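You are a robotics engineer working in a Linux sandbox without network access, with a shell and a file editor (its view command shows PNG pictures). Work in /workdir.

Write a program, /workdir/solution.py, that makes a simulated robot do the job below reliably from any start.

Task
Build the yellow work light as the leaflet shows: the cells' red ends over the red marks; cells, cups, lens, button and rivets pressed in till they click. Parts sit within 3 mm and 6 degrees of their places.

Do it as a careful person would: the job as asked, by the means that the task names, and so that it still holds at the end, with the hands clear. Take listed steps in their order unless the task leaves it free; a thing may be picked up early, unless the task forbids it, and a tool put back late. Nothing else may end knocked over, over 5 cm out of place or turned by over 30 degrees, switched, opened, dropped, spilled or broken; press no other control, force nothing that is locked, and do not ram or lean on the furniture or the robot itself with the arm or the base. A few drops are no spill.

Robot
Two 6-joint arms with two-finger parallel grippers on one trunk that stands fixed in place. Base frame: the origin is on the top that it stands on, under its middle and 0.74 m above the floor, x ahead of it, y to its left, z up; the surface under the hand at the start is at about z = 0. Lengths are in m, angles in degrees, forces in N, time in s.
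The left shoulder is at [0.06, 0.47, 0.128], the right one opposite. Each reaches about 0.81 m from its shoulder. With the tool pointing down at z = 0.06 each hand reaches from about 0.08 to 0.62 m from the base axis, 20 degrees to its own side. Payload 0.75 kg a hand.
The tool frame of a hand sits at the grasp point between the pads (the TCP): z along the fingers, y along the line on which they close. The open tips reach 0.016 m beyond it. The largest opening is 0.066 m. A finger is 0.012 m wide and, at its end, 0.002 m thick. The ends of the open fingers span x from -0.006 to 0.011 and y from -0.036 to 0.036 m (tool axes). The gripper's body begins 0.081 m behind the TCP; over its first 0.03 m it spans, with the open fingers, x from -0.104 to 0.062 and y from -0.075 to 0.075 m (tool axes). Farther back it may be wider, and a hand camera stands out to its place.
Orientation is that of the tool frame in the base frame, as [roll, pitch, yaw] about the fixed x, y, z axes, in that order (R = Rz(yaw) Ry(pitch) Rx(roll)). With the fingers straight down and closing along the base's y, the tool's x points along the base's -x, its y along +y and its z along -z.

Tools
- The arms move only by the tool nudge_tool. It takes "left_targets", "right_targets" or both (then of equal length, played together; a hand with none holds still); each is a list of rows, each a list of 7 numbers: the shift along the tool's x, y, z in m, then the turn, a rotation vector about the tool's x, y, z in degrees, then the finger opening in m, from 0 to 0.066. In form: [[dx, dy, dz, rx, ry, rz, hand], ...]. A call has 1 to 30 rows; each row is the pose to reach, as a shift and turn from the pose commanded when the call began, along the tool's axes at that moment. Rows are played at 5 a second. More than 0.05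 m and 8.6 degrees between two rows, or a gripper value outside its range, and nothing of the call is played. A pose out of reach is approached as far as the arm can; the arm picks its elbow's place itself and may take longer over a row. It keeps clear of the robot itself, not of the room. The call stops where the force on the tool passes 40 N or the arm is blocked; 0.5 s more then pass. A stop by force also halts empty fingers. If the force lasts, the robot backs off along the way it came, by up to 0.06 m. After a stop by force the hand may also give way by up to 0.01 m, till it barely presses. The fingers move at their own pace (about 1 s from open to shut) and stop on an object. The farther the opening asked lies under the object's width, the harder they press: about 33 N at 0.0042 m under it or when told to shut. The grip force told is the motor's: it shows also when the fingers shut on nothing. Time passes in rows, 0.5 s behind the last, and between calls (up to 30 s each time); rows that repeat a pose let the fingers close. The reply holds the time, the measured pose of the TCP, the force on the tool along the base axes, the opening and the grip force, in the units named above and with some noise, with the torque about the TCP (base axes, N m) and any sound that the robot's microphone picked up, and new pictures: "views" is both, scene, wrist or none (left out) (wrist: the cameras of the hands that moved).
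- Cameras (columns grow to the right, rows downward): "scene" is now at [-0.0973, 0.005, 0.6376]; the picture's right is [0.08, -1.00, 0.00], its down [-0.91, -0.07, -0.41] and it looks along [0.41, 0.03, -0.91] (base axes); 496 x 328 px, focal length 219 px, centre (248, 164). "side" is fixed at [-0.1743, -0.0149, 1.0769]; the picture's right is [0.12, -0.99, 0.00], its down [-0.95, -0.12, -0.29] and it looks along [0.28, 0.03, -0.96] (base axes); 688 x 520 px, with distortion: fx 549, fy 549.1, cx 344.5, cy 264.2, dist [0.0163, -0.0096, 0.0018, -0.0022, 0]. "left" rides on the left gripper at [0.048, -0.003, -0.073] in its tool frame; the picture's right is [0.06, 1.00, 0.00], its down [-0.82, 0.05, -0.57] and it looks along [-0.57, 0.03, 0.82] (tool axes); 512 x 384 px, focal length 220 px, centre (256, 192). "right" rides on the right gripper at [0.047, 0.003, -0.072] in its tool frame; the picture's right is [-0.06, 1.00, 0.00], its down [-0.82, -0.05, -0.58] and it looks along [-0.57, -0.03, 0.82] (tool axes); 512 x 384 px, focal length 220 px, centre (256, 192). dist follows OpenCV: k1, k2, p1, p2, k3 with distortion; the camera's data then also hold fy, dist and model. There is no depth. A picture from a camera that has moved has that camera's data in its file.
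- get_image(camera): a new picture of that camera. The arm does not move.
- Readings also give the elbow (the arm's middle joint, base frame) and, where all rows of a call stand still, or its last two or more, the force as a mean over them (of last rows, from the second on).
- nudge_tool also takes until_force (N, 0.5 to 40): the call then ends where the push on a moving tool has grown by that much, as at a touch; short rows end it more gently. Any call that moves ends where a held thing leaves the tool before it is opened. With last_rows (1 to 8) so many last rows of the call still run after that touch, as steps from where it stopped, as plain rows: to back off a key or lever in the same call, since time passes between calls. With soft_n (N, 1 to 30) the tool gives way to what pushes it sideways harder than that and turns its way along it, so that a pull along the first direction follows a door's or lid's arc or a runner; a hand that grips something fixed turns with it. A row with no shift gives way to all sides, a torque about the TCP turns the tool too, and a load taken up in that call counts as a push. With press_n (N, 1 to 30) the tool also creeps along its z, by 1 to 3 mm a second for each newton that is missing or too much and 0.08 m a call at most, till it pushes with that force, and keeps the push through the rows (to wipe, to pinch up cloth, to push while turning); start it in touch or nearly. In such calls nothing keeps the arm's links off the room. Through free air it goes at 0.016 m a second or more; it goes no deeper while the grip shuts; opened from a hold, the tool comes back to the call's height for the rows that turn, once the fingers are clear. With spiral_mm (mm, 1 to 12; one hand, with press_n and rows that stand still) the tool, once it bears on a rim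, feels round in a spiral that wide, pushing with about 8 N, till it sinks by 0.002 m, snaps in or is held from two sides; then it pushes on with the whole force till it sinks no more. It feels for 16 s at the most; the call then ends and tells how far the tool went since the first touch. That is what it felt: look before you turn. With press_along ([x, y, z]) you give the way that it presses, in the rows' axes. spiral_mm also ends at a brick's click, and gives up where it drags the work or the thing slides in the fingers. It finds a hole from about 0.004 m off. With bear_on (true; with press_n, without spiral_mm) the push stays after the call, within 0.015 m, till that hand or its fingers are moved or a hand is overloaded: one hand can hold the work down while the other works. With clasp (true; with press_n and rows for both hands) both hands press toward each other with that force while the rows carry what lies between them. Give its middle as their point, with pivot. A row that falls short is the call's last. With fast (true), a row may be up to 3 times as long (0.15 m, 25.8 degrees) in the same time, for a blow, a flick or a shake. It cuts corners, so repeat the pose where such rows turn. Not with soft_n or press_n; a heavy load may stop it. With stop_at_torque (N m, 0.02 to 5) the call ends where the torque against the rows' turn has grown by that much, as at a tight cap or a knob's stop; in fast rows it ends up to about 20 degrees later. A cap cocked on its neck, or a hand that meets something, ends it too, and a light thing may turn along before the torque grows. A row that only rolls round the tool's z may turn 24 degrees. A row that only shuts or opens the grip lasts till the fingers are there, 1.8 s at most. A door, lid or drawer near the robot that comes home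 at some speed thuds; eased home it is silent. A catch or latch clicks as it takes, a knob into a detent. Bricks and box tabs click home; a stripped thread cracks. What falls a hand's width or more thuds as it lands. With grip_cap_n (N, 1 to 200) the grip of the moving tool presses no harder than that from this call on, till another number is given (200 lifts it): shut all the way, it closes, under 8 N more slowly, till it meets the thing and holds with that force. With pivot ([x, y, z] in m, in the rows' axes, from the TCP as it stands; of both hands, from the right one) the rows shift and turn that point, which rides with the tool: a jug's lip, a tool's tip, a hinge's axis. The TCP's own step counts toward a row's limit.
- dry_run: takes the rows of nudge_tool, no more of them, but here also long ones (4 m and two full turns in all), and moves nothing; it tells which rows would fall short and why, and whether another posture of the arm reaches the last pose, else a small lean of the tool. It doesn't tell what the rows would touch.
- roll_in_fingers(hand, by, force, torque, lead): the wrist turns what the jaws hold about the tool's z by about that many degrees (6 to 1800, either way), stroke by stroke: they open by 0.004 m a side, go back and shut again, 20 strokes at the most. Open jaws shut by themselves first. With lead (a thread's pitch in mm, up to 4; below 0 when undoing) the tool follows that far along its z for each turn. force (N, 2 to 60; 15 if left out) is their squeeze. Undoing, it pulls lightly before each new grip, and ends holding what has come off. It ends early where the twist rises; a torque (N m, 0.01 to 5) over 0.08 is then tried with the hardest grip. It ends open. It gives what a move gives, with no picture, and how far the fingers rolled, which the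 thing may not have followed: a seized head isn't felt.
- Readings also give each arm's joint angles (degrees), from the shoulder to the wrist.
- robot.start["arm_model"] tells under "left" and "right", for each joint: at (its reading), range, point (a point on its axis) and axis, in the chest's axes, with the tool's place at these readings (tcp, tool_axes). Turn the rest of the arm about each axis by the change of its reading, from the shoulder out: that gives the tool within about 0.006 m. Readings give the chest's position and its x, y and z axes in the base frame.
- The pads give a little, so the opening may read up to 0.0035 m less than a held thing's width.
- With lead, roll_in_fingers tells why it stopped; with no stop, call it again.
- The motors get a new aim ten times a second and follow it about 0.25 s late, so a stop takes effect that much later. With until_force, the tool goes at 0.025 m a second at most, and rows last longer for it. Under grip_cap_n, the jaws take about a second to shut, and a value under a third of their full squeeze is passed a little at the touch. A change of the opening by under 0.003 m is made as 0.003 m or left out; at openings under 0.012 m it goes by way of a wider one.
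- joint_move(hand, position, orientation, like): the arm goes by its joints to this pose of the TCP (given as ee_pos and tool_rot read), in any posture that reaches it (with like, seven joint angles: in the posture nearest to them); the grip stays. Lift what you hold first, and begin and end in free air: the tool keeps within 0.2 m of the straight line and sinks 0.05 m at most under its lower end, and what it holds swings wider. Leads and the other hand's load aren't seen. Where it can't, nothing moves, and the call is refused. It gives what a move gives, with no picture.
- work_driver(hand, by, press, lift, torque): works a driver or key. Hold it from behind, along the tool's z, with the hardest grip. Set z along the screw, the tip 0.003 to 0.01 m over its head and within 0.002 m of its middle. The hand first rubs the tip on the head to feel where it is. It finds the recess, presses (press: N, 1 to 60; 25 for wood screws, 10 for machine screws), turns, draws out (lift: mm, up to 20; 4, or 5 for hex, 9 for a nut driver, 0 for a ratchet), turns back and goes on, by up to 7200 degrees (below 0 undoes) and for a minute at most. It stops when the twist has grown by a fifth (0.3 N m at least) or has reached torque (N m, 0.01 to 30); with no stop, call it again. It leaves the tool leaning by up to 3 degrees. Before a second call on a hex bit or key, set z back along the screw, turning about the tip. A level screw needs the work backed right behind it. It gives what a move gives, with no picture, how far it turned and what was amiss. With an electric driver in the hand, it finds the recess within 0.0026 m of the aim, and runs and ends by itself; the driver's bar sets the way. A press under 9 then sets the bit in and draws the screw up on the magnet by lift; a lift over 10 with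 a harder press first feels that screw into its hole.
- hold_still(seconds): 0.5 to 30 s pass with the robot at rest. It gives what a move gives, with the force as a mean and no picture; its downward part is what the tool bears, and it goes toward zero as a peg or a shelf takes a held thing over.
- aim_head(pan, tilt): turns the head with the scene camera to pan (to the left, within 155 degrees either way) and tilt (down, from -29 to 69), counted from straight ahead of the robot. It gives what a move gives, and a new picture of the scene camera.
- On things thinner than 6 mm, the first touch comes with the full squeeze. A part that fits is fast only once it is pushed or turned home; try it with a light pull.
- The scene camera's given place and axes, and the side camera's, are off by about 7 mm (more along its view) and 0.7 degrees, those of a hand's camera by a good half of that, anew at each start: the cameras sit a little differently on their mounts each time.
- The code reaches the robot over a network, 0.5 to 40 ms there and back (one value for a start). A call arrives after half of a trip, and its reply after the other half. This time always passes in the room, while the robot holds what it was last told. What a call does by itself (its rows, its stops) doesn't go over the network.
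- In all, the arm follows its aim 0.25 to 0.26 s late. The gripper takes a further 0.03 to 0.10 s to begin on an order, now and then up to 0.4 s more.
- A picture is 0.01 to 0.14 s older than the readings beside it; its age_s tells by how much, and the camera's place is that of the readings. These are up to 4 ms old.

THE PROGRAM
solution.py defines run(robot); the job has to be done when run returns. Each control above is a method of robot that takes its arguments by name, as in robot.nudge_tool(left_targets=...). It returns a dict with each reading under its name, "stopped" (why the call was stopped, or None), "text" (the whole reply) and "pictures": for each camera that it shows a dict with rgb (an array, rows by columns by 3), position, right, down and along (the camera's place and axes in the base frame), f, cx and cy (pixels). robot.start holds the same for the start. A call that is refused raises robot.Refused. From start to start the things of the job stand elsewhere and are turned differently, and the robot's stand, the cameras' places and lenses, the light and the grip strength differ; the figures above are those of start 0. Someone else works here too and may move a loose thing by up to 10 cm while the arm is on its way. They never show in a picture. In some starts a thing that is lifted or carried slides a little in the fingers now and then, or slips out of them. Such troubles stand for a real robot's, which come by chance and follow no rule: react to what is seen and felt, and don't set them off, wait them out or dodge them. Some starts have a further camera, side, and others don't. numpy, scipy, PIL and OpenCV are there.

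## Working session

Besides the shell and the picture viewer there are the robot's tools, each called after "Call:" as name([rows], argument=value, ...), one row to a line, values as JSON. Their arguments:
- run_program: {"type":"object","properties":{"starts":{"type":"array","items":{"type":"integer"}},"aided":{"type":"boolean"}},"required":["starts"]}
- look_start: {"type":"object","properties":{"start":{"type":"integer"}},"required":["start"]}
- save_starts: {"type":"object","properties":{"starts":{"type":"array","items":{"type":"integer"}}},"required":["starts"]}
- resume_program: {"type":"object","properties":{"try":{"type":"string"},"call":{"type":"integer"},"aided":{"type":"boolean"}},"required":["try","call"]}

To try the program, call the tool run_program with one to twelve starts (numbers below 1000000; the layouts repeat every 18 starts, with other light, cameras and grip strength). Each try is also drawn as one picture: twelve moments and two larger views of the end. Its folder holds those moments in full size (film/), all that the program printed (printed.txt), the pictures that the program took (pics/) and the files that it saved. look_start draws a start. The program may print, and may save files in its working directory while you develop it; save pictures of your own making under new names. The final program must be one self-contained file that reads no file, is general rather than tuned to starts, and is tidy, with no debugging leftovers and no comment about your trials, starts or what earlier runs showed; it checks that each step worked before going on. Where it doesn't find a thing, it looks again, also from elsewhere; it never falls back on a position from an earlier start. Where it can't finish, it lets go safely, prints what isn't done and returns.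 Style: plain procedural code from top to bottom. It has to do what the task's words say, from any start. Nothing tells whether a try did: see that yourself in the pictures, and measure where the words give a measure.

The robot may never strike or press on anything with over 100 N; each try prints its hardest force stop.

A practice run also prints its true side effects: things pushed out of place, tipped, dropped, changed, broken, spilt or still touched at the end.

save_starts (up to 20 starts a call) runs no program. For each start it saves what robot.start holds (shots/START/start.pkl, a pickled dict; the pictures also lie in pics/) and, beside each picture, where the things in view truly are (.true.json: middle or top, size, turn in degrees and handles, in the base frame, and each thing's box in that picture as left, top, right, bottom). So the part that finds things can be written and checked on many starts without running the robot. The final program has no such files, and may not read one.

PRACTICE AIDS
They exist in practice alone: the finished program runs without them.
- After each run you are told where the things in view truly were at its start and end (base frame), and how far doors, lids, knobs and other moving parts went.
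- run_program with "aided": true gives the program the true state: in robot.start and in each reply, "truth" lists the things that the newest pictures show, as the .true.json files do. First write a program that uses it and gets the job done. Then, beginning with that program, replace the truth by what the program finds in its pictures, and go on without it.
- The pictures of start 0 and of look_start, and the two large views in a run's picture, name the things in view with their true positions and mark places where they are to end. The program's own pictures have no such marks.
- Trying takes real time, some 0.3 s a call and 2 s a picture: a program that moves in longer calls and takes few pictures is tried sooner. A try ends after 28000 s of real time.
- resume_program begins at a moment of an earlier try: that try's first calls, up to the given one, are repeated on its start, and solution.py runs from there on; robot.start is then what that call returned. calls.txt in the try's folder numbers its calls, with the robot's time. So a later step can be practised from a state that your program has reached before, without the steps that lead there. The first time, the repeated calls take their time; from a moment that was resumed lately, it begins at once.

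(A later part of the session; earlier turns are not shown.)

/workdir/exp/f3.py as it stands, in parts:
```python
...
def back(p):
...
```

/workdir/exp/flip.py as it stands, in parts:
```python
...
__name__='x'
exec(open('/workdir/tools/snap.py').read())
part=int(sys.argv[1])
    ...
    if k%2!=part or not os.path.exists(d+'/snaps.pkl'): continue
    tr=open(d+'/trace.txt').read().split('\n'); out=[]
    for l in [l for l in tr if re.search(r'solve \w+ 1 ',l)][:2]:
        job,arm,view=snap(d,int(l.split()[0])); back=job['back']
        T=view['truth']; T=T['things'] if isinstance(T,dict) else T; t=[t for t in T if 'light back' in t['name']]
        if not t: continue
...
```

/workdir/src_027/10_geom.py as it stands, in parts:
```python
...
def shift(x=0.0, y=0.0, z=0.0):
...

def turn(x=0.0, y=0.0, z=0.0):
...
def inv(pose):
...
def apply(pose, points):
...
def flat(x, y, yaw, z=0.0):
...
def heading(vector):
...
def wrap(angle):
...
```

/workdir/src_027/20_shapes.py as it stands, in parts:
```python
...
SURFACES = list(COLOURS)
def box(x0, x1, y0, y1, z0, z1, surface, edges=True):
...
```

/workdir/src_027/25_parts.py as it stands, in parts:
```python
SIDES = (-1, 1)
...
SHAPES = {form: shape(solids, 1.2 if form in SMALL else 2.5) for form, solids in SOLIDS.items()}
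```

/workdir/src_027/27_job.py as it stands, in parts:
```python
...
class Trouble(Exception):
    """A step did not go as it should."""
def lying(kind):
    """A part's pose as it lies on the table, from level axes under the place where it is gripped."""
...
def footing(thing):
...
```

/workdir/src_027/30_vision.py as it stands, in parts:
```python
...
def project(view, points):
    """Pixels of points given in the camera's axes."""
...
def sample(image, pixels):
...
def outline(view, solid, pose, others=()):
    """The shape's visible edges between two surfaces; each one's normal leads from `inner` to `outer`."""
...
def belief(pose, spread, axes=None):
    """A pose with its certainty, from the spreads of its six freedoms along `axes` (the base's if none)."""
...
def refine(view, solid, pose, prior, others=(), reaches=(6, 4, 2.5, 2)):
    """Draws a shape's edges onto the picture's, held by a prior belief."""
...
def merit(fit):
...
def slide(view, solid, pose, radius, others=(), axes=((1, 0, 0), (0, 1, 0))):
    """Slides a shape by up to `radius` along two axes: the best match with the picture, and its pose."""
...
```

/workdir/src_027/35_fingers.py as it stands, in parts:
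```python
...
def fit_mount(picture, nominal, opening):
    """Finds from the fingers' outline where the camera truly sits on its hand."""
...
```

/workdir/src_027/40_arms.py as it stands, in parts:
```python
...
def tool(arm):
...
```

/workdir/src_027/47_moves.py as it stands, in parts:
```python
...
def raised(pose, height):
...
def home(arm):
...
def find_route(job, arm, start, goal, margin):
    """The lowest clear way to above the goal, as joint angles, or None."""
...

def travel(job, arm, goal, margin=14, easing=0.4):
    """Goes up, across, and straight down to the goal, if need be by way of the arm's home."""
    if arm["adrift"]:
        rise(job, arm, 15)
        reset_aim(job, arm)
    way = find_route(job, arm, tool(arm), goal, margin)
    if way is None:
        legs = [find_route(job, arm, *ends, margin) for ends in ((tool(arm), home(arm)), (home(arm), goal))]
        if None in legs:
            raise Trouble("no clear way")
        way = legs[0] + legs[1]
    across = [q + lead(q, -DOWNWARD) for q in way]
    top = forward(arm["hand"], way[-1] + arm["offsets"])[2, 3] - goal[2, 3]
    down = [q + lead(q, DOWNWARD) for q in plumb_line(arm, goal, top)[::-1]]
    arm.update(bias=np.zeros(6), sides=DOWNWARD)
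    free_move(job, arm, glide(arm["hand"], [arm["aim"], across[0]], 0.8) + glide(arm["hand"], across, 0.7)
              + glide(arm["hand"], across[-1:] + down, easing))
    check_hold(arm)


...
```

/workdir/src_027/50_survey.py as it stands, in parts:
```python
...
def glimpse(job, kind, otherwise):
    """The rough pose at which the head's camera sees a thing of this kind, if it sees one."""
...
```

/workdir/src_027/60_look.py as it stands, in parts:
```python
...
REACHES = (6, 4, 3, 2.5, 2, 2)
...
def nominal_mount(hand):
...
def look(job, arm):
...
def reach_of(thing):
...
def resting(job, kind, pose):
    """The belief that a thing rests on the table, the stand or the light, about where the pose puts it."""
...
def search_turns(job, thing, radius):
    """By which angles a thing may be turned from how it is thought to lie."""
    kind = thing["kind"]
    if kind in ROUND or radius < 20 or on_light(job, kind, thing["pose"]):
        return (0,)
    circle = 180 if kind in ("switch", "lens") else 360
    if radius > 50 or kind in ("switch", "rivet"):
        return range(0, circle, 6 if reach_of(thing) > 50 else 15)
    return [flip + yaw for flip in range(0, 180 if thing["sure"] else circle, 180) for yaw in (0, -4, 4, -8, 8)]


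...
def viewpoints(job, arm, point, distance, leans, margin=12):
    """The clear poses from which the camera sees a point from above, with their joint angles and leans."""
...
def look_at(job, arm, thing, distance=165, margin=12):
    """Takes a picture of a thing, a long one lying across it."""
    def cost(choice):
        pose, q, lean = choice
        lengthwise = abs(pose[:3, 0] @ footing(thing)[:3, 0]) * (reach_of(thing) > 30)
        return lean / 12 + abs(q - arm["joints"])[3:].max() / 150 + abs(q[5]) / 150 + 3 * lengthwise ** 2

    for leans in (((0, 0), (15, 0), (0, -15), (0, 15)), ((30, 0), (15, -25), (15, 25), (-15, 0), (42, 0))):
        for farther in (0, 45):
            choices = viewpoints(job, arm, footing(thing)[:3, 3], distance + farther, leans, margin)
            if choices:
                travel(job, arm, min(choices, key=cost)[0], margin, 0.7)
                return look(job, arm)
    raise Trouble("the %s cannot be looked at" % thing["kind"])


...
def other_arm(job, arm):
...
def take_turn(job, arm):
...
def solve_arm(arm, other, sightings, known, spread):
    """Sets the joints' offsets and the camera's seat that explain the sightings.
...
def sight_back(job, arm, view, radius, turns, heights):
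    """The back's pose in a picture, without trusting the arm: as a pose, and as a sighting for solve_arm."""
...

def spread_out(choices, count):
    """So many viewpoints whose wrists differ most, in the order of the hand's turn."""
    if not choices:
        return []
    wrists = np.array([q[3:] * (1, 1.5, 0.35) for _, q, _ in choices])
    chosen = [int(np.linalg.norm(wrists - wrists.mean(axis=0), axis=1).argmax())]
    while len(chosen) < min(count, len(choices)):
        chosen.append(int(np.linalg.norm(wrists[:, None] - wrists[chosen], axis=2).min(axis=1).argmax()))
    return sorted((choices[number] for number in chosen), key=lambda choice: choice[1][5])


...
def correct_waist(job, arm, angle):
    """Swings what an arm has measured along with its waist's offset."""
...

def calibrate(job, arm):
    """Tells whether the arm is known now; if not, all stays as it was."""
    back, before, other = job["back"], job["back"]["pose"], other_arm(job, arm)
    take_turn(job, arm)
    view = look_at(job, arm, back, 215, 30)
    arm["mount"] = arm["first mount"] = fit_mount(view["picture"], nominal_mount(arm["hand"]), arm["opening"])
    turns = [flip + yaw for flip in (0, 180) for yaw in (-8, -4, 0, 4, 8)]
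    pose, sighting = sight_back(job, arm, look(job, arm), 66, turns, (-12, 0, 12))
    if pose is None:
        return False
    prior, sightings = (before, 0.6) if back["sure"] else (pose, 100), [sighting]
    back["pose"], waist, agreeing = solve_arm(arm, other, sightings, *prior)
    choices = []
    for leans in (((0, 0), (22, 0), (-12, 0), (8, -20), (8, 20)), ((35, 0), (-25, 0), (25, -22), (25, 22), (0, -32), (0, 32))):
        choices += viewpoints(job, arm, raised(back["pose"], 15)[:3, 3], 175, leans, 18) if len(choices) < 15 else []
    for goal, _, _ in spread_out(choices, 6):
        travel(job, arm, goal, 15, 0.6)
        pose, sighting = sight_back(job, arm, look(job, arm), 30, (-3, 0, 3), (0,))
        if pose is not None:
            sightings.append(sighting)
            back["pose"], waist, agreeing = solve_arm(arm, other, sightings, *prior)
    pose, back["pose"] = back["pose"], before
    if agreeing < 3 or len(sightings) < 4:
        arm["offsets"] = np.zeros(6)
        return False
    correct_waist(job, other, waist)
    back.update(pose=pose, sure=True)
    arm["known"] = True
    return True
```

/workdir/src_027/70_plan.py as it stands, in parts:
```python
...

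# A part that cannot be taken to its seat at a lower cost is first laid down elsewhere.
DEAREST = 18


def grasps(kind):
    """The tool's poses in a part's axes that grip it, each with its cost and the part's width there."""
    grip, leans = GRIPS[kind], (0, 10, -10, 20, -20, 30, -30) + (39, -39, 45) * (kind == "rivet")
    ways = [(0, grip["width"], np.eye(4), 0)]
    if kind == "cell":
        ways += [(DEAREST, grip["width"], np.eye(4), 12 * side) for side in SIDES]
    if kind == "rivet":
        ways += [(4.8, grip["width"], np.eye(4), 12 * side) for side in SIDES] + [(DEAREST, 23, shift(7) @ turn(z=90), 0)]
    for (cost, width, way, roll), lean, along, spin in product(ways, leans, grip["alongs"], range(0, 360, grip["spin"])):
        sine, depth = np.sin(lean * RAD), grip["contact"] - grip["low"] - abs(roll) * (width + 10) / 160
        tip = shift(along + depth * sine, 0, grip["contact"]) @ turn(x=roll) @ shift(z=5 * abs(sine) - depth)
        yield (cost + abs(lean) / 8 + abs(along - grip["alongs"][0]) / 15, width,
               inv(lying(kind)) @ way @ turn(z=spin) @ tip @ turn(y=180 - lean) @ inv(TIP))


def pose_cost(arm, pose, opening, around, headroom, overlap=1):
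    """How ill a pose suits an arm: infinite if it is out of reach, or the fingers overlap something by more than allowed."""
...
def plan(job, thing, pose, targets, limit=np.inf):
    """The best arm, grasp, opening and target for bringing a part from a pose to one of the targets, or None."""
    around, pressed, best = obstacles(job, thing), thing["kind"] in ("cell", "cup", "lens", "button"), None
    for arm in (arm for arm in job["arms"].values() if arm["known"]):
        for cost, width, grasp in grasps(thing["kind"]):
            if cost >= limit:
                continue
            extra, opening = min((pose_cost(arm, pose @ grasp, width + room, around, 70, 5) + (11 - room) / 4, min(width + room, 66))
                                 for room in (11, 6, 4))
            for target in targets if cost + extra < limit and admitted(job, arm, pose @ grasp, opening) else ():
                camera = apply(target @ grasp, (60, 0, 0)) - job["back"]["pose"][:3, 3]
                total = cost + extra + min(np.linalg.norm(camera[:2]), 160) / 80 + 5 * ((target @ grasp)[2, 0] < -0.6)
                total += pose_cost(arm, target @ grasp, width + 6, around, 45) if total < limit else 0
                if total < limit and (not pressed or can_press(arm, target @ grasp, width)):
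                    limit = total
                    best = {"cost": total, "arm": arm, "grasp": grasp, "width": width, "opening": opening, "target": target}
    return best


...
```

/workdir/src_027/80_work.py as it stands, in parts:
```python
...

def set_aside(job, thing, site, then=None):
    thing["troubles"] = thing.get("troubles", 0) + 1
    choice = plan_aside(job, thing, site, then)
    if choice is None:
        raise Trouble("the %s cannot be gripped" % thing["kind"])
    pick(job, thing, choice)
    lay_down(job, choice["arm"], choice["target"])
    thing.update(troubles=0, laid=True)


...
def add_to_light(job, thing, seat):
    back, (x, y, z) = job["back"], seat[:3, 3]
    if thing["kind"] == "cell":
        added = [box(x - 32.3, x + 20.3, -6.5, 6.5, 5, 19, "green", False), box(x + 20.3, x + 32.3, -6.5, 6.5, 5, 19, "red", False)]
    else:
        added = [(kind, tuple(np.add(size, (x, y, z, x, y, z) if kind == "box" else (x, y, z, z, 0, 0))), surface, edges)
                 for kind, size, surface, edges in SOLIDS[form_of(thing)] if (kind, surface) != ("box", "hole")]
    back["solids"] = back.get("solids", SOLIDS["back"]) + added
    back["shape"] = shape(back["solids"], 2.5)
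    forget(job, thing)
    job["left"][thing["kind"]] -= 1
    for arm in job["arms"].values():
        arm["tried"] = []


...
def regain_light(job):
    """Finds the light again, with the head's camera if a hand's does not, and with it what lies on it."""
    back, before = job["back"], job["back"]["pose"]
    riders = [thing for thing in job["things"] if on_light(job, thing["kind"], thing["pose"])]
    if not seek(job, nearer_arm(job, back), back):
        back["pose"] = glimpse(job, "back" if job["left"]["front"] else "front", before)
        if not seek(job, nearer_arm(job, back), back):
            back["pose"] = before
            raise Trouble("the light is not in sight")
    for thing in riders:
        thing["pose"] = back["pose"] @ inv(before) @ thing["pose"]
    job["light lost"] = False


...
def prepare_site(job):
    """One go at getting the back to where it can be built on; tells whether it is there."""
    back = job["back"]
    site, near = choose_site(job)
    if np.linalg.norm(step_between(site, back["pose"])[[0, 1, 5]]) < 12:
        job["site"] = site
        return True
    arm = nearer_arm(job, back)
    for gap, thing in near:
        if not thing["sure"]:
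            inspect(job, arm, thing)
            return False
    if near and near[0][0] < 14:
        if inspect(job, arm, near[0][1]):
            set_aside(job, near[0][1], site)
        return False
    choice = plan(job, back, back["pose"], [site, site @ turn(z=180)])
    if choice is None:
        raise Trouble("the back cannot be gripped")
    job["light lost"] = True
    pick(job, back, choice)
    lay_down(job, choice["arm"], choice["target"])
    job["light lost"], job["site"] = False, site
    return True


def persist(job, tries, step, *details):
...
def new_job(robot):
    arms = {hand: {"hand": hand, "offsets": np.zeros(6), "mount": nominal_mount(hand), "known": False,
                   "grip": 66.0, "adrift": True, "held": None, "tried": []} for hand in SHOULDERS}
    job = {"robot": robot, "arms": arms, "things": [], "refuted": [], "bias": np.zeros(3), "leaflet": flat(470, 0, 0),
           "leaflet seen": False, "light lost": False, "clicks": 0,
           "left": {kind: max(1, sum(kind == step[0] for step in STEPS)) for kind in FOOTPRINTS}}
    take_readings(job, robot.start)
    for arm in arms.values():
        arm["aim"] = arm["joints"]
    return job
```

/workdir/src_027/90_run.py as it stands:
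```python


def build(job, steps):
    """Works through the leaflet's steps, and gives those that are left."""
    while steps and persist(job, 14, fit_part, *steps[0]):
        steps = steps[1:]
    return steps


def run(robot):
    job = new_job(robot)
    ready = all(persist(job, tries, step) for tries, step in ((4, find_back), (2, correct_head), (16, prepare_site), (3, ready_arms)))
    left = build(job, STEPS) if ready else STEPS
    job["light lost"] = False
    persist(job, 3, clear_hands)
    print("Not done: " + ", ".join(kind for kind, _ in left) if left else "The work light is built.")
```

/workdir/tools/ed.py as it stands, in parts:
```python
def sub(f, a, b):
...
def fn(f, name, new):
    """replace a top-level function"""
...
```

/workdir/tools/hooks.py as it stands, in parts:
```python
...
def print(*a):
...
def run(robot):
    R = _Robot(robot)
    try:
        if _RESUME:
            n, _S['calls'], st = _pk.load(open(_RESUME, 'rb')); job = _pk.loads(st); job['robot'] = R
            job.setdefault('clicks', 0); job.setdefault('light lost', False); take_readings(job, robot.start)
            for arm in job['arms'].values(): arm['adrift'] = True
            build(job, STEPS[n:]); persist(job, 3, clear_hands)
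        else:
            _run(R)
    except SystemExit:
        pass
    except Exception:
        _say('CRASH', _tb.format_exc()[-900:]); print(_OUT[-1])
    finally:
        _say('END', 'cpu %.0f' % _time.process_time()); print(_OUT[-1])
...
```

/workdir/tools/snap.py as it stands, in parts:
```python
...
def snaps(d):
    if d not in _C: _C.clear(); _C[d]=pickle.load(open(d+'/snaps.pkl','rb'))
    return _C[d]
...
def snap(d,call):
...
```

```bash
cd /workdir; sed -n 1,64p src/25_parts.py; cat > exp/flip2.py <<'E'
import sys,re
__name__='x'
exec(open('/workdir/tools/snap.py').read())
part=int(sys.argv[1])
def marks_match(view,pose):
    lines=outline(view,SHAPES['back'],pose)
    red=SURFACES.index('red')
    keep=((lines['inner']==red)|(lines['outer']==red))&(abs(lines['edges'][:,4])>0.9)
    return refine(view,{k:v[keep] for k,v in lines.items()},pose,belief(pose,[0.2]*6),reaches=(2,))['count']
for k,d in enumerate(sorted(glob.glob('/workdir/runs/02[47]_*'))):
    if k%2!=part or not os.path.exists(d+'/snaps.pkl'): continue
    tr=open(d+'/trace.txt').read().split('\n'); out=[]
    for l in [l for l in tr if re.search(r'solve \w+ \d ',l)][:7]:
        job,arm,view=snap(d,int(l.split()[0])); back=job['back']
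        T=view['truth']; T=T['things'] if isinstance(T,dict) else T; t=[t for t in T if 'light back' in t['name']]
        if not t: continue
        if abs(wrap(heading(back['pose'][:,0])-t[0]['yaw']))<90: back['pose']=back['pose']@turn(z=180)
        p,_=sight_back(job,arm,view,40,(-4,0,4),(0,))
        if p is not None: out.append('%.0f/%.0f'%(marks_match(view,p@turn(z=180)),marks_match(view,p)))
    print(os.path.basename(d),' '.join(out),flush=True)
E
(OMP_NUM_THREADS=1 python3 exp/flip2.py 0 > /tmp/f0.txt 2>&1 & OMP_NUM_THREADS=1 python3 exp/flip2.py 1 > /tmp/f1.txt 2>&1; wait); sort /tmp/f0.txt /tmp/f1.txt
```

```text
SIDES = (-1, 1)
CORNERS = [(96 * i, 19 * j) for i in SIDES for j in SIDES]
LAMPS = (-51, -17, 17, 51)


def back_solids():
    solids = [box(-105, 105, -28, 28, 0, 3.2, "yellow")]
    for side in SIDES:
        solids += [box(-105, 105, 25 * side, 28 * side, 0, 13.7, "yellow"),
                   box(102 * side, 105 * side, -28, 28, 0, 13.7, "yellow"),
                   box(64, 84, 11.5 * side, 18.5 * side, 3, 20.5, "yellow"),
                   cone(74, 15 * side, 20.5, 26.5, 2, 2, "yellow", False)]
        solids += [cone(x, 17 * side, 3, 24.5, 4, 4, "yellow") for x in (-83, 49)]
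        solids += [box(x - 2, x + 2, 9.3 * side, 12 * side, 3, 14, "yellow", False) for x in (-83, -35, -10, 38)]
        for x in (-41.6, 31.2):
            solids += [box(x - a, x + a, 18 * side - b, 18 * side + b, 3, 3.24, "white", False) for a, b in ((4, 1), (1, 4))]
    for x, y in CORNERS:
        solids += [cone(x, y, 3, 42.3, 5.1, 5.1, "yellow"), cone(x, y, 42.3, 44.3, 5.1, 4.4, "yellow"), spot(x, y, 44.3, 3.1, "bore")]
    solids += [cone(x, 17, 24.5, 31.4, 2.5, 2.5, "yellow") for x in (-83, 49)]
    solids += [box(x, x + 21, -24.5, 24.5, 3.2, 3.22, "red") for x in (-47, 26)]
    solids += [box(x, x + 2.2, -7, 7, 3, 18, "red", False) for x in (-26, 47)]
    solids += [box(x, x + 3, -7, 7, 3, 18, "yellow", False) for x in (-95, -22)]
    return solids


def strip_solids():
    solids = [box(-72, 72, -24, 24, 8, 8.8, "white"), box(-56, 56, 19, 23, 8.8, 8.82, "blue")]
    solids += [spot(66 * side, 17, 8.8, 2.9, "black") for side in SIDES]
    for x in LAMPS:
        solids += [cone(x, 0, 8.8, 12.3, 5, 4, "white", False), spot(x, 0, 12.35, 2.5, "amber")]
    return solids


def stand_solids():
    solids = [box(-90, 90, -40, 40, 0, 6, "grey")]
    for side in SIDES:
        for x in (30, 70):
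            solids += [cone(x, 21.3 * side, 6, 21, 7.3, 7.3, "grey"), spot(x, 21.3 * side, 21, 2.8, "hole")]
        solids += [box(x - 1.5, x + 1.5, 22.5 * side, 25.5 * side, 6, 11, "grey", False) for x in (-80.5, -58, -30.5, -8)]
    return solids


SOLIDS = {
    "stand": stand_solids(),
    "back": back_solids(),
    "cell": [spot(0, 0, -32.32, 7.3, "mat"), cone(0, 0, -32.3, -31.7, 8.4, 9, "green"), cone(0, 0, -31.7, 20.3, 9, 9, "green"),
             cone(0, 0, 20.3, 31.7, 8.9, 8.9, "red"), cone(0, 0, 31.7, 32.3, 8.9, 8.3, "red")],
    "switch": [box(-14, 14, -20, 20, 0, 2, "board"), box(-8, 8, -8, 8, 2, 18, "black"), cone(0, 0, 18, 23.2, 3, 3, "white")]
    + [box(8 * side, 12.4 * side, -5, 5, 2, 4, "chrome", False) for side in SIDES],
    "strip": strip_solids(),
    "cup": [cone(0, 0, 0, 7, 7, 15, "mat", False), cone(0, 0, 7, 15.9, 15, 15, "mat", False), spot(0, 0, 16, 15, "chrome")],
    "front": [box(-105, 105, -28, 28, 0, 34, "black"), box(-86, 52, -16, 16, 34, 34.02, "hole"), spot(74, 0, 34, 8.5, "hole")]
    + [spot(x, y, 34, 2.8, "hole") for x, y in CORNERS],
    "lens": [box(-70.1, 70.1, -17.2, 17.2, 3, 10.6, "lens")],
    "raised lens": [box(-70.8, 70.8, -17.7, 17.7, 3, 11, "lens")],
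    "button": [cone(0, 0, 0, 11, 7.2, 7.2, "orange"), cone(0, 0, 11, 16, 8, 8, "orange"), cone(0, 0, 16, 17, 8, 7, "orange")],
    "rivet": [cone(0, 0, 0, 1.5, 0.8, 2.5, "white"), cone(0, 0, 1.5, 14, 2.5, 2.5, "white"),
              cone(0, 0, 14, 22.1, 6, 6, "white"), cone(0, 0, 22.1, 23, 6, 5.1, "white")],
    "upright rivet": [cone(0, 0, 14, 22, 6.1, 6.1, "black", False), cone(0, 0, 22, 23, 6.1, 5.7, "white")],
}
SMALL = ("switch", "cup", "button", "rivet", "upright rivet")
SHAPES = {form: shape(solids, 1.2 if form in SMALL else 2.5) for form, solids in SOLIDS.items()}
024_start100 56/41 44/32 55/48 57/51 48/33 31/25 45/34
024_start101 56/47 62/48 44/35 53/48 49/32 51/39 46/37
024_start102 58/46 30/28 45/35 47/38 48/35 47/39 58/47
024_start103 44/32 38/23 37/28 31/29 25/22 56/45 44/27
024_start104 52/42 46/30 52/42 47/37 44/31 41/34 51/38
024_start105 57/45 36/31 50/39 62/50 49/34 54/45 53/43
024_start106 56/44 48/33 59/46 55/44 51/46 44/36 42/31
024_start107 58/47 57/50 54/34 57/44 49/34 58/51 53/39
024_start108 59/47 46/38 42/32 57/51 55/47 53/35 50/33
024_start91 59/48 64/48 51/34 44/30 47/35 49/40 46/37
024_start98 60/48 51/31 58/43 56/48 55/47 50/37 36/32
024_start99 53/42 57/42 53/35 30/21 45/32 47/33 40/35
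027_start103 58/53 42/31 30/22 60/40 52/40 53/43 55/35
027_start107 58/45 57/49 54/32 57/42 48/34 58/52 53/39
027_start109 55/45 64/49 52/36 51/37 49/36 48/41 44/36
027_start110 59/49 36/29 45/34 53/49 56/50 61/45 48/27
027_start111 60/47 44/32 33/27 63/51 48/39 45/31 22/20
027_start112 53/44 49/37 46/31 49/40 46/38 50/36 54/36
027_start113 60/50 48/35 46/35 56/42 57/39 59/48 46/33
027_start114 55/43 46/32 58/46 42/35 50/41 58/45 44/32
027_start115 55/43 44/38 49/32 47/40 39/34 53/37 52/33
027_start116 56/42 48/31 58/44 56/44 53/41 47/37 35/32
027_start117 57/42 59/45 50/32 33/20 45/34 48/35 39/33
027_start118 59/51 45/36 58/51 58/53 53/37 50/34 49/35
```

```bash
cd /workdir; python3 - <<'E'
s=open('/workdir/exp/flip2.py').read()
a=s.index('def marks_match'); b=s.index('for k,d in')
s=s[:a]+'''PLUSES=[(x,18*side,3.2) for x in (-41.6,31.2) for side in SIDES]
def marks_match(view,pose):
    return sample(view['features'],project(view,apply(inv(view['pose'])@pose,np.array(PLUSES)))).sum(axis=0)
'''+s[b:]
s=s.replace("'%.0f/%.0f'%(marks_match(view,p@turn(z=180)),marks_match(view,p))","'%.1f,%.1f'%tuple((marks_match(view,p@turn(z=180))-marks_match(view,p))[:2])")
open('/workdir/exp/flip3.py','w').write(s)
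E
(OMP_NUM_THREADS=1 python3 exp/flip3.py 0 > /tmp/f0.txt 2>&1 & OMP_NUM_THREADS=1 python3 exp/flip3.py 1 > /tmp/f1.txt 2>&1; wait); sort /tmp/f0.txt /tmp/f1.txt
```

```text
024_start100 3.9,-3.4 3.0,-2.9 1.8,-2.7 3.6,-2.8 4.1,-3.0 3.6,-3.3 3.4,-3.6
024_start101 3.8,-3.5 3.3,-2.9 3.1,-3.1 2.4,-3.1 3.2,-3.9 3.5,-3.5 2.8,-2.9
024_start102 3.7,-2.6 1.7,-0.8 2.8,-2.4 4.2,-3.4 2.9,-2.5 3.2,-2.4 3.5,-2.7
024_start103 3.7,-3.6 2.8,-3.1 3.0,-3.4 2.9,-4.2 2.3,-2.0 3.3,-3.2 2.8,-1.8
024_start104 3.3,-2.7 3.5,-3.7 3.1,-3.6 2.7,-2.8 1.7,-1.4 3.0,-2.9 3.2,-2.7
024_start105 3.2,-3.2 2.5,-3.4 3.7,-3.5 2.6,-2.8 2.1,-1.8 3.5,-3.0 2.5,-2.3
024_start106 3.0,-2.3 3.4,-3.1 3.6,-3.0 3.0,-3.5 2.5,-1.6 3.3,-2.8 2.0,-2.4
024_start107 4.2,-3.1 2.0,-2.4 3.4,-2.6 4.0,-3.2 3.5,-3.5 3.6,-2.7 2.4,-3.5
024_start108 3.7,-2.8 3.2,-2.3 3.3,-2.9 2.1,-2.9 3.9,-3.0 3.8,-3.1 3.4,-3.5
024_start91 3.7,-3.4 4.1,-3.3 3.4,-3.0 2.0,-1.1 2.3,-2.7 4.3,-3.4 3.3,-3.0
024_start98 3.7,-2.9 3.8,-3.7 3.7,-2.7 2.7,-2.4 2.8,-1.9 3.4,-3.4 3.6,-3.7
024_start99 4.1,-3.5 3.6,-3.0 4.2,-3.7 1.9,-1.1 2.5,-2.4 3.9,-3.0 4.2,-4.1
027_start103 3.9,-2.9 2.4,-1.2 1.5,-0.8 3.2,-2.8 4.1,-3.4 2.1,-1.7 3.5,-3.0
027_start107 4.1,-3.0 2.0,-2.4 3.3,-2.6 4.0,-3.1 3.6,-3.5 3.6,-2.8 2.3,-3.4
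027_start109 3.9,-3.1 3.8,-3.1 3.3,-2.8 2.4,-1.2 3.5,-3.5 4.1,-3.3 3.2,-2.8
027_start110 3.2,-3.1 3.2,-3.0 3.0,-3.7 3.5,-2.8 2.1,-3.2 3.3,-2.4 2.6,-2.7
027_start111 3.1,-3.1 2.7,-2.9 3.2,-3.8 3.4,-3.1 2.4,-2.7 2.5,-1.9 1.6,-1.5
027_start112 3.5,-3.0 1.5,-1.3 3.5,-3.5 3.1,-3.1 3.1,-3.3 2.7,-2.1 3.0,-2.6
027_start113 3.2,-2.7 1.8,-1.5 2.7,-2.3 3.5,-2.8 3.1,-2.3 3.4,-2.4 3.1,-2.0
027_start114 3.0,-2.6 2.9,-3.4 2.9,-2.6 3.5,-3.3 3.4,-2.8 3.0,-2.7 2.2,-1.5
027_start115 3.0,-2.7 1.7,-0.4 3.7,-3.7 2.9,-3.2 2.9,-3.2 3.0,-2.4 2.8,-2.7
027_start116 3.8,-3.3 3.3,-3.8 3.5,-3.1 2.8,-2.7 2.9,-2.2 3.3,-3.9 3.3,-3.8
027_start117 3.7,-3.2 3.5,-3.0 4.2,-3.7 2.4,-2.1 3.1,-3.6 3.8,-3.2 4.1,-4.2
027_start118 4.1,-3.1 3.1,-3.3 1.8,-2.9 3.3,-3.0 4.0,-2.9 3.3,-3.3 3.5,-3.4
```

```bash
cd /workdir; cat > exp/flip4.py <<'E'
import sys,re
__name__='x'
exec(open('/workdir/tools/snap.py').read())
part=int(sys.argv[1])
for k,d in enumerate(sorted(glob.glob('/workdir/runs/02[1-47]_*'))):
    if k%2!=part or not os.path.exists(d+'/snaps.pkl'): continue
    tr=open(d+'/trace.txt').read().split('\n')
    for kind,name in (('front','light front'),('strip','strip'),('cell','cell')):
      for l in [l for l in tr if re.search(r'fit %s r28 s0.[5-9]'%kind,l)][:1]:
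        job,arm,view=snap(d,int(l.split()[0]))
        x,y,z,yaw=map(float,re.search(r'at \[([^\]]*)\]',l).group(1).split())
        T=view['truth']; T=T['things'] if isinstance(T,dict) else T; t=[t for t in T if name in t['name'] and np.hypot(t['centre'][0]*1000-x,t['centre'][1]*1000-y)<30]
        m=[]
        for flip in (0,180):
            p=flat(x,y,yaw+flip,z)@lying(kind); p=slide(view,SHAPES[kind],p,6)[1]
            m.append(merit(refine(view,SHAPES[kind],p,resting(job,kind,p),(),REACHES)))
        print(kind,'%.2f'%(m[1]/m[0]),os.path.basename(d),l.split()[0],'off %.0f'%wrap(yaw-t[0]['yaw']) if t else '',flush=True)
E
(OMP_NUM_THREADS=1 python3 exp/flip4.py 0 > /tmp/f0.txt 2>&1 & OMP_NUM_THREADS=1 python3 exp/flip4.py 1 > /tmp/f1.txt 2>&1; wait); for k in front strip cell; do grep -h ^$k /tmp/f0.txt /tmp/f1.txt | sort -k2 -n -r | awk 'NR<=6 || NR==30'; done;  cat /tmp/f0.txt /tmp/f1.txt | awk '$6>10 || $6<-10'
```

```text
front 0.87 027_start114 228 off -0
front 0.87 024_start105 262 off -0
front 0.86 027_start115 134 off 0
front 0.86 024_start100 214 off 0
front 0.85 023_start97 129 off 0
front 0.85 022_start79 139 off 0
front 0.78 022_start84 205 off 1
strip 0.69 023_start88 29 off 1
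strip 0.63 024_start106 30 off 1
strip 0.59 021_start61 140 off 0
strip 0.57 024_start108 162 off -0
strip 0.57 022_start82 185 off 0
strip 0.57 022_start79 139 off -0
strip 0.49 027_start117 203 off 1
cell 0.56 021_start87 89 off -0
cell 0.32 023_start93 49 off 0
cell 0.31 027_start114 30 off -0
cell 0.31 024_start108 29 off 0
cell 0.31 022_start78 77 off -1
cell 0.31 021_start64 28 off 0
cell 0.27 024_start91 72 off -1
```

```bash
cd /workdir; cat > /tmp/e.py <<'E'
exec(open('/workdir/tools/ed.py').read())
sub('25_parts.py','''LAMPS = (-51, -17, 17, 51)
''','''LAMPS = (-51, -17, 17, 51)
PLUS_SIGNS = np.array([(x, 18 * side, 3.2) for x in (-41.6, 31.2) for side in SIDES])
''')
sub('25_parts.py','''        for x in (-41.6, 31.2):
            solids += [box(x - a, x + a, 18 * side - b, 18 * side + b, 3, 3.24, "white", False) for a, b in ((4, 1), (1, 4))]
''','''    for x, y, _ in PLUS_SIGNS:
        solids += [box(x - a, x + a, y - b, y + b, 3, 3.24, "white", False) for a, b in ((4, 1), (1, 4))]
''')
sub('60_look.py','''    circle = 180 if kind in ("switch", "lens") else 360
    if radius > 50 or kind in ("switch", "rivet"):
        return range(0, circle, 6 if reach_of(thing) > 50 else 15)''','''    circle = 180 if kind in ("back", "switch", "lens") else 360
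    if radius > 50 or kind in ("switch", "rivet"):
        return range(-circle // 2, circle // 2, 6 if reach_of(thing) > 50 else 15)''')
sub('60_look.py','''            choices = viewpoints(job, arm, footing(thing)[:3, 3], distance + farther, leans, margin)
            if choices:
                travel(job, arm, min(choices, key=cost)[0], margin, 0.7)
                return look(job, arm)
''','''            for pose, _, _ in sorted(viewpoints(job, arm, footing(thing)[:3, 3], distance + farther, leans, margin), key=cost)[:4]:
                if find_way(job, arm, pose, margin):
                    travel(job, arm, pose, margin, 0.7)
                    return look(job, arm)
''')
sub('47_moves.py','''def travel(job, arm, goal, margin=14, easing=0.4):
    """Goes up, across, and straight down to the goal, if need be by way of the arm's home."""''','''def find_way(job, arm, goal, margin):
    """A clear way from where the arm is to above the goal, if need be by way of its home, or None."""
    way = find_route(job, arm, tool(arm), goal, margin)
    if way is None:
        legs = [find_route(job, arm, *ends, margin) for ends in ((tool(arm), home(arm)), (home(arm), goal))]
        return None if None in legs else legs[0] + legs[1]
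    return way


def travel(job, arm, goal, margin=14, easing=0.4):
    """Goes up, across, and straight down to the goal."""''')
sub('47_moves.py','''    way = find_route(job, arm, tool(arm), goal, margin)
    if way is None:
        legs = [find_route(job, arm, *ends, margin) for ends in ((tool(arm), home(arm)), (home(arm), goal))]
        if None in legs:
            raise Trouble("no clear way")
        way = legs[0] + legs[1]
''','''    way = find_way(job, arm, goal, margin)
    if way is None:
        raise Trouble("no clear way")
''')
sub('60_look.py','''def spread_out(choices''','''def right_way_round(view, pose):
    """The bare back's pose or its half turn. Little but the white plus signs on its floor tells its ends apart."""
    def brightness(pose):
        return sample(view["features"], project(view, apply(inv(view["pose"]) @ pose, PLUS_SIGNS)))[:, 0].sum()

    return max((pose, pose @ turn(z=180)), key=brightness)


def spread_out(choices''')
fn('60_look.py','calibrate','''def circle_back(job, arm):
    """Pictures the back from all round, solving the arm as it goes. Gives the other arm's waist offset, or None."""
    back, before, other = job["back"], job["back"]["pose"], other_arm(job, arm)
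    view = look_at(job, arm, back, 215, 30)
    arm["mount"] = arm["first mount"] = fit_mount(view["picture"], nominal_mount(arm["hand"]), arm["opening"])
    view = look(job, arm)
    pose, sighting = sight_back(job, arm, view, 66, (-8, -4, 0, 4, 8), (-12, 0, 12))
    if pose is not None and not back["sure"]:
        back["pose"] = right_way_round(view, pose)
        pose, sighting = sight_back(job, arm, view, 4, (0,), (0,))
    if pose is None:
        return None
    prior, sightings = (before, 0.6) if back["sure"] else (pose, 100), [sighting]
    back["pose"], waist, agreeing = solve_arm(arm, other, sightings, *prior)
    choices = []
    for leans in (((0, 0), (22, 0), (-12, 0), (8, -20), (8, 20)), ((35, 0), (-25, 0), (25, -22), (25, 22), (0, -32), (0, 32))):
        choices += viewpoints(job, arm, raised(back["pose"], 15)[:3, 3], 175, leans, 18) if len(choices) < 15 else []
    for goal, _, _ in spread_out(choices, 6):
        if abs(arm["offsets"]).max() > 15:
            return None
        if find_way(job, arm, goal, 15):
            travel(job, arm, goal, 15, 0.6)
            pose, sighting = sight_back(job, arm, look(job, arm), 30, (-3, 0, 3), (0,))
            if pose is not None:
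                sightings.append(sighting)
                back["pose"], waist, agreeing = solve_arm(arm, other, sightings, *prior)
    return waist if agreeing >= 3 and len(sightings) >= 4 else None


def calibrate(job, arm):
    """Tells whether the arm is known now; if not, all stays as it was."""
    back, before, waist = job["back"], job["back"]["pose"], None
    take_turn(job, arm)
    try:
        waist = circle_back(job, arm)
    finally:
        pose, back["pose"] = back["pose"], before
        if waist is None:
            arm["offsets"] = np.zeros(6)
    if waist is not None:
        correct_waist(job, other_arm(job, arm), waist)
        back.update(pose=pose, sure=True)
        arm["known"] = True
    return arm["known"]
''')
sub('80_work.py','''        back["pose"] = glimpse(job, "back" if job["left"]["front"] else "front", before)
''','''        seen = glimpse(job, "back" if job["left"]["front"] else "front", before)
        back["pose"] = seen @ turn(z=0 if seen[:3, 0] @ before[:3, 0] > 0 else 180)
''')
# daring
sub('70_plan.py','''# A part that cannot be taken to its seat at a lower cost is first laid down elsewhere.
DEAREST = 18


def grasps(kind):
    """The tool's poses in a part's axes that grip it, each with its cost and the part's width there."""''','''# A part that cannot be taken to its seat at a lower cost is first laid down elsewhere. While no
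# grip at all is found, the job's "daring" raises this limit and lets the fingers come nearer to things.
DEAREST = 18


def grasps(kind, clumsy):
    """The tool's poses in a part's axes that grip it, each with its cost and the part's width there.

    The clumsy ones serve only for laying it aside.
    """''')
sub('70_plan.py','''    if kind == "cell":
        ways += [(DEAREST, grip["width"], np.eye(4), 12 * side) for side in SIDES]
    if kind == "rivet":
        ways += [(4.8, grip["width"], np.eye(4), 12 * side) for side in SIDES] + [(DEAREST, 23, shift(7) @ turn(z=90), 0)]
''','''    if kind == "rivet" or kind == "cell" and clumsy:
        ways += [(4.8 if kind == "rivet" else DEAREST, grip["width"], np.eye(4), 12 * side) for side in SIDES]
    if kind == "rivet" and clumsy:
        ways += [(DEAREST, 23, shift(7) @ turn(z=90), 0)]
''')
sub('70_plan.py','''    for arm in (arm for arm in job["arms"].values() if arm["known"]):
        for cost, width, grasp in grasps(thing["kind"]):
            if cost >= limit:
                continue
            extra, opening = min((pose_cost(arm, pose @ grasp, width + room, around, 70, 5) + (11 - room) / 4, min(width + room, 66))
                                 for room in (11, 6, 4))''','''    ways, overlap, limit = list(grasps(thing["kind"], limit == np.inf)), 5 + job["daring"], limit + job["daring"]
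    for arm in (arm for arm in job["arms"].values() if arm["known"]):
        for cost, width, grasp in ways:
            if cost >= limit:
                continue
            extra, opening = min((pose_cost(arm, pose @ grasp, width + room, around, 70, overlap) + (11 - room) / 4,
                                  min(width + room, 66)) for room in (11, 6, 4))''')
sub('80_work.py','''    if choice is None:
        raise Trouble("the %s cannot be gripped" % thing["kind"])
''','''    if choice is None:
        raise no_grip(job, thing)
''')
sub('80_work.py','''        raise Trouble("the back cannot be gripped")
''','''        raise no_grip(job, back)
''')
sub('80_work.py','''def set_aside(''','''def no_grip(job, thing):
    job["daring"] = min(job["daring"] + 3, 15)
    return Trouble("the %s cannot be gripped" % thing["kind"])


def set_aside(''')
sub('80_work.py','''    job["left"][thing["kind"]] -= 1
''','''    job["left"][thing["kind"]] -= 1
    job["daring"] = 0
''')
sub('80_work.py','''"clicks": 0,''','''"clicks": 0, "daring": 0,''')
sub('90_run.py','persist(job, 14,','persist(job, 20,')
E
python3 /tmp/e.py; sed -i "s/job.setdefault('clicks', 0);/job.setdefault('daring', 0);/" tools/hooks.py; tools/mk.sh 99 /workdir/runs/027_start103/ck_657.pkl; grep -n "65[6-8]" runs/027_start103/calls.txt | head -5 | cut -c1-150; grep -nE "^ *7[0-9][0-9]" runs/027_start103/calls.txt | grep -E "117[0-9]" | cut -c1-150; OMP_NUM_THREADS=1 python3 tools/mock.py 67 87 69 | cut -c1-420
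```

```text
2165 solution.py
372:372 658.7 s nudge_tool
656:656 931.8 s nudge_tool
657:657 933.3 s nudge_tool
658:658 934.0 s nudge_tool
794:794 1170.8 s nudge_tool
795:795 1172.1 s nudge_tool
796:796 1173.8 s nudge_tool
797:797 1177.8 s nudge_tool
798:798 1178.5 s nudge_tool
67 [] 13 sim857 cpu75 dry116 [238.  36. 165.] views56 lenL3 bacL2 views37 celL3 celL4 swiL3 strR1 cupR1 cupL0 cupR4 cupR1 froR1 lenL6 butL5 [Trying again: the rivet cannot be gripped] rivL19 rivL25 rivR12 rivL1 rivL11 rivL14 [The work light is built.]
87 [] 15 sim925 cpu80 dry86 [226. -24.  30.] views48 cupL5 bacL1 views50 celL3 celL4 swiR5 strR1 cupR1 cupR1 cupR1 cupR0 froR1 lenL6 butL5 rivL11 rivR12 rivL4 rivR13 rivL3 rivL11 rivR2 rivL12 [The work light is built.]
69 [] 15 sim819 cpu25 dry107 [ 226.  -24. -150.] views51 cupL2 bacL1 views50 celL3 [Trying again: no clear way] celL5 celL4 swiL6 strR1 cupL1 cupR0 cupR1 cupR1 froR2 lenL6 butL4 rivL11 rivL21 rivL15 rivL11 rivL14 [The work light is built.]
```

Call:
resume_program(try="027_start103", call=796, aided=true)

```text
start 103: the program ran to its end; ended at 1378 s after 69 calls; force stops 0; side effects: none; picture: runs/028_start103/film.png
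truly, at the start (base frame, m): work light back middle [0.142, 0.129, 0.022], turned -106.0 degrees; switch board middle [-0.018, 0.191, 0.012], turned 32.0 degrees; lamp strip middle [0.186, -0.163, 0.006], turned -61.0 degrees; work light front middle [0.391, -0.254, 0.017], turned 40.0 degrees; lithium cell middle [0.36, 0.271, 0.009], turned 28.0 degrees; lithium cell middle [0.242, 0.332, 0.014], turned 149.0 degrees; beam cup middle [0.209, -0.393, 0.008], turned 160.0 degrees; beam cup middle [0.252, 0.166, 0.008], turned -151.0 degrees; beam cup middle [0.356, -0.072, 0.008], turned -80.0 degrees; beam cup middle [0.014, -0.088, 0.008], turned 72.0 degrees; bar lens middle [0.335, 0.037, 0.006], turned -155.0 degrees; rubber button middle [-0.018, 0.282, 0.009], turned 97.0 degrees; push rivet middle [0.47, 0.395, 0.006], turned -113.0 degrees; push rivet middle [0.422, 0.229, 0.006], turned 23.0 degrees; push rivet middle [0.345, 0.113, 0.006], turned -61.0 degrees; push rivet middle [0.33, 0.201, 0.006], turned 93.0 degrees
truly, at the end (base frame, m): work light back middle [0.241, 0.035, 0.022], turned -14.0 degrees; switch board middle [0.313, 0.017, 0.034], turned 166.0 degrees; lamp strip middle [0.224, 0.039, 0.025], turned -14.0 degrees; work light front middle [0.242, 0.035, 0.031], turned -14.0 degrees; lithium cell middle [0.255, 0.031, 0.013], turned -14.0 degrees; lithium cell middle [0.184, 0.049, 0.013], turned -14.0 degrees; beam cup middle [0.175, 0.052, 0.036], turned -65.0 degrees; beam cup middle [0.208, 0.043, 0.036], turned 89.0 degrees; beam cup middle [0.274, 0.027, 0.036], turned -141.0 degrees; beam cup middle [0.241, 0.035, 0.036], turned -77.0 degrees; bar lens middle [0.225, 0.039, 0.051], turned -14.0 degrees; rubber button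 middle [0.313, 0.017, 0.049], turned -173.0 degrees; push rivet middle [0.153, 0.077, 0.046], turned 116.0 degrees; push rivet middle [0.339, 0.03, 0.046], turned -42.0 degrees; push rivet middle [0.33, -0.007, 0.046], turned -162.0 degrees; push rivet middle [0.143, 0.04, 0.046], turned 148.0 degrees
Trying again: the rivet cannot be gripped
Trying again: the rivet cannot be gripped
Trying again: the rivet cannot be gripped
726  1378 END cpu 97
```

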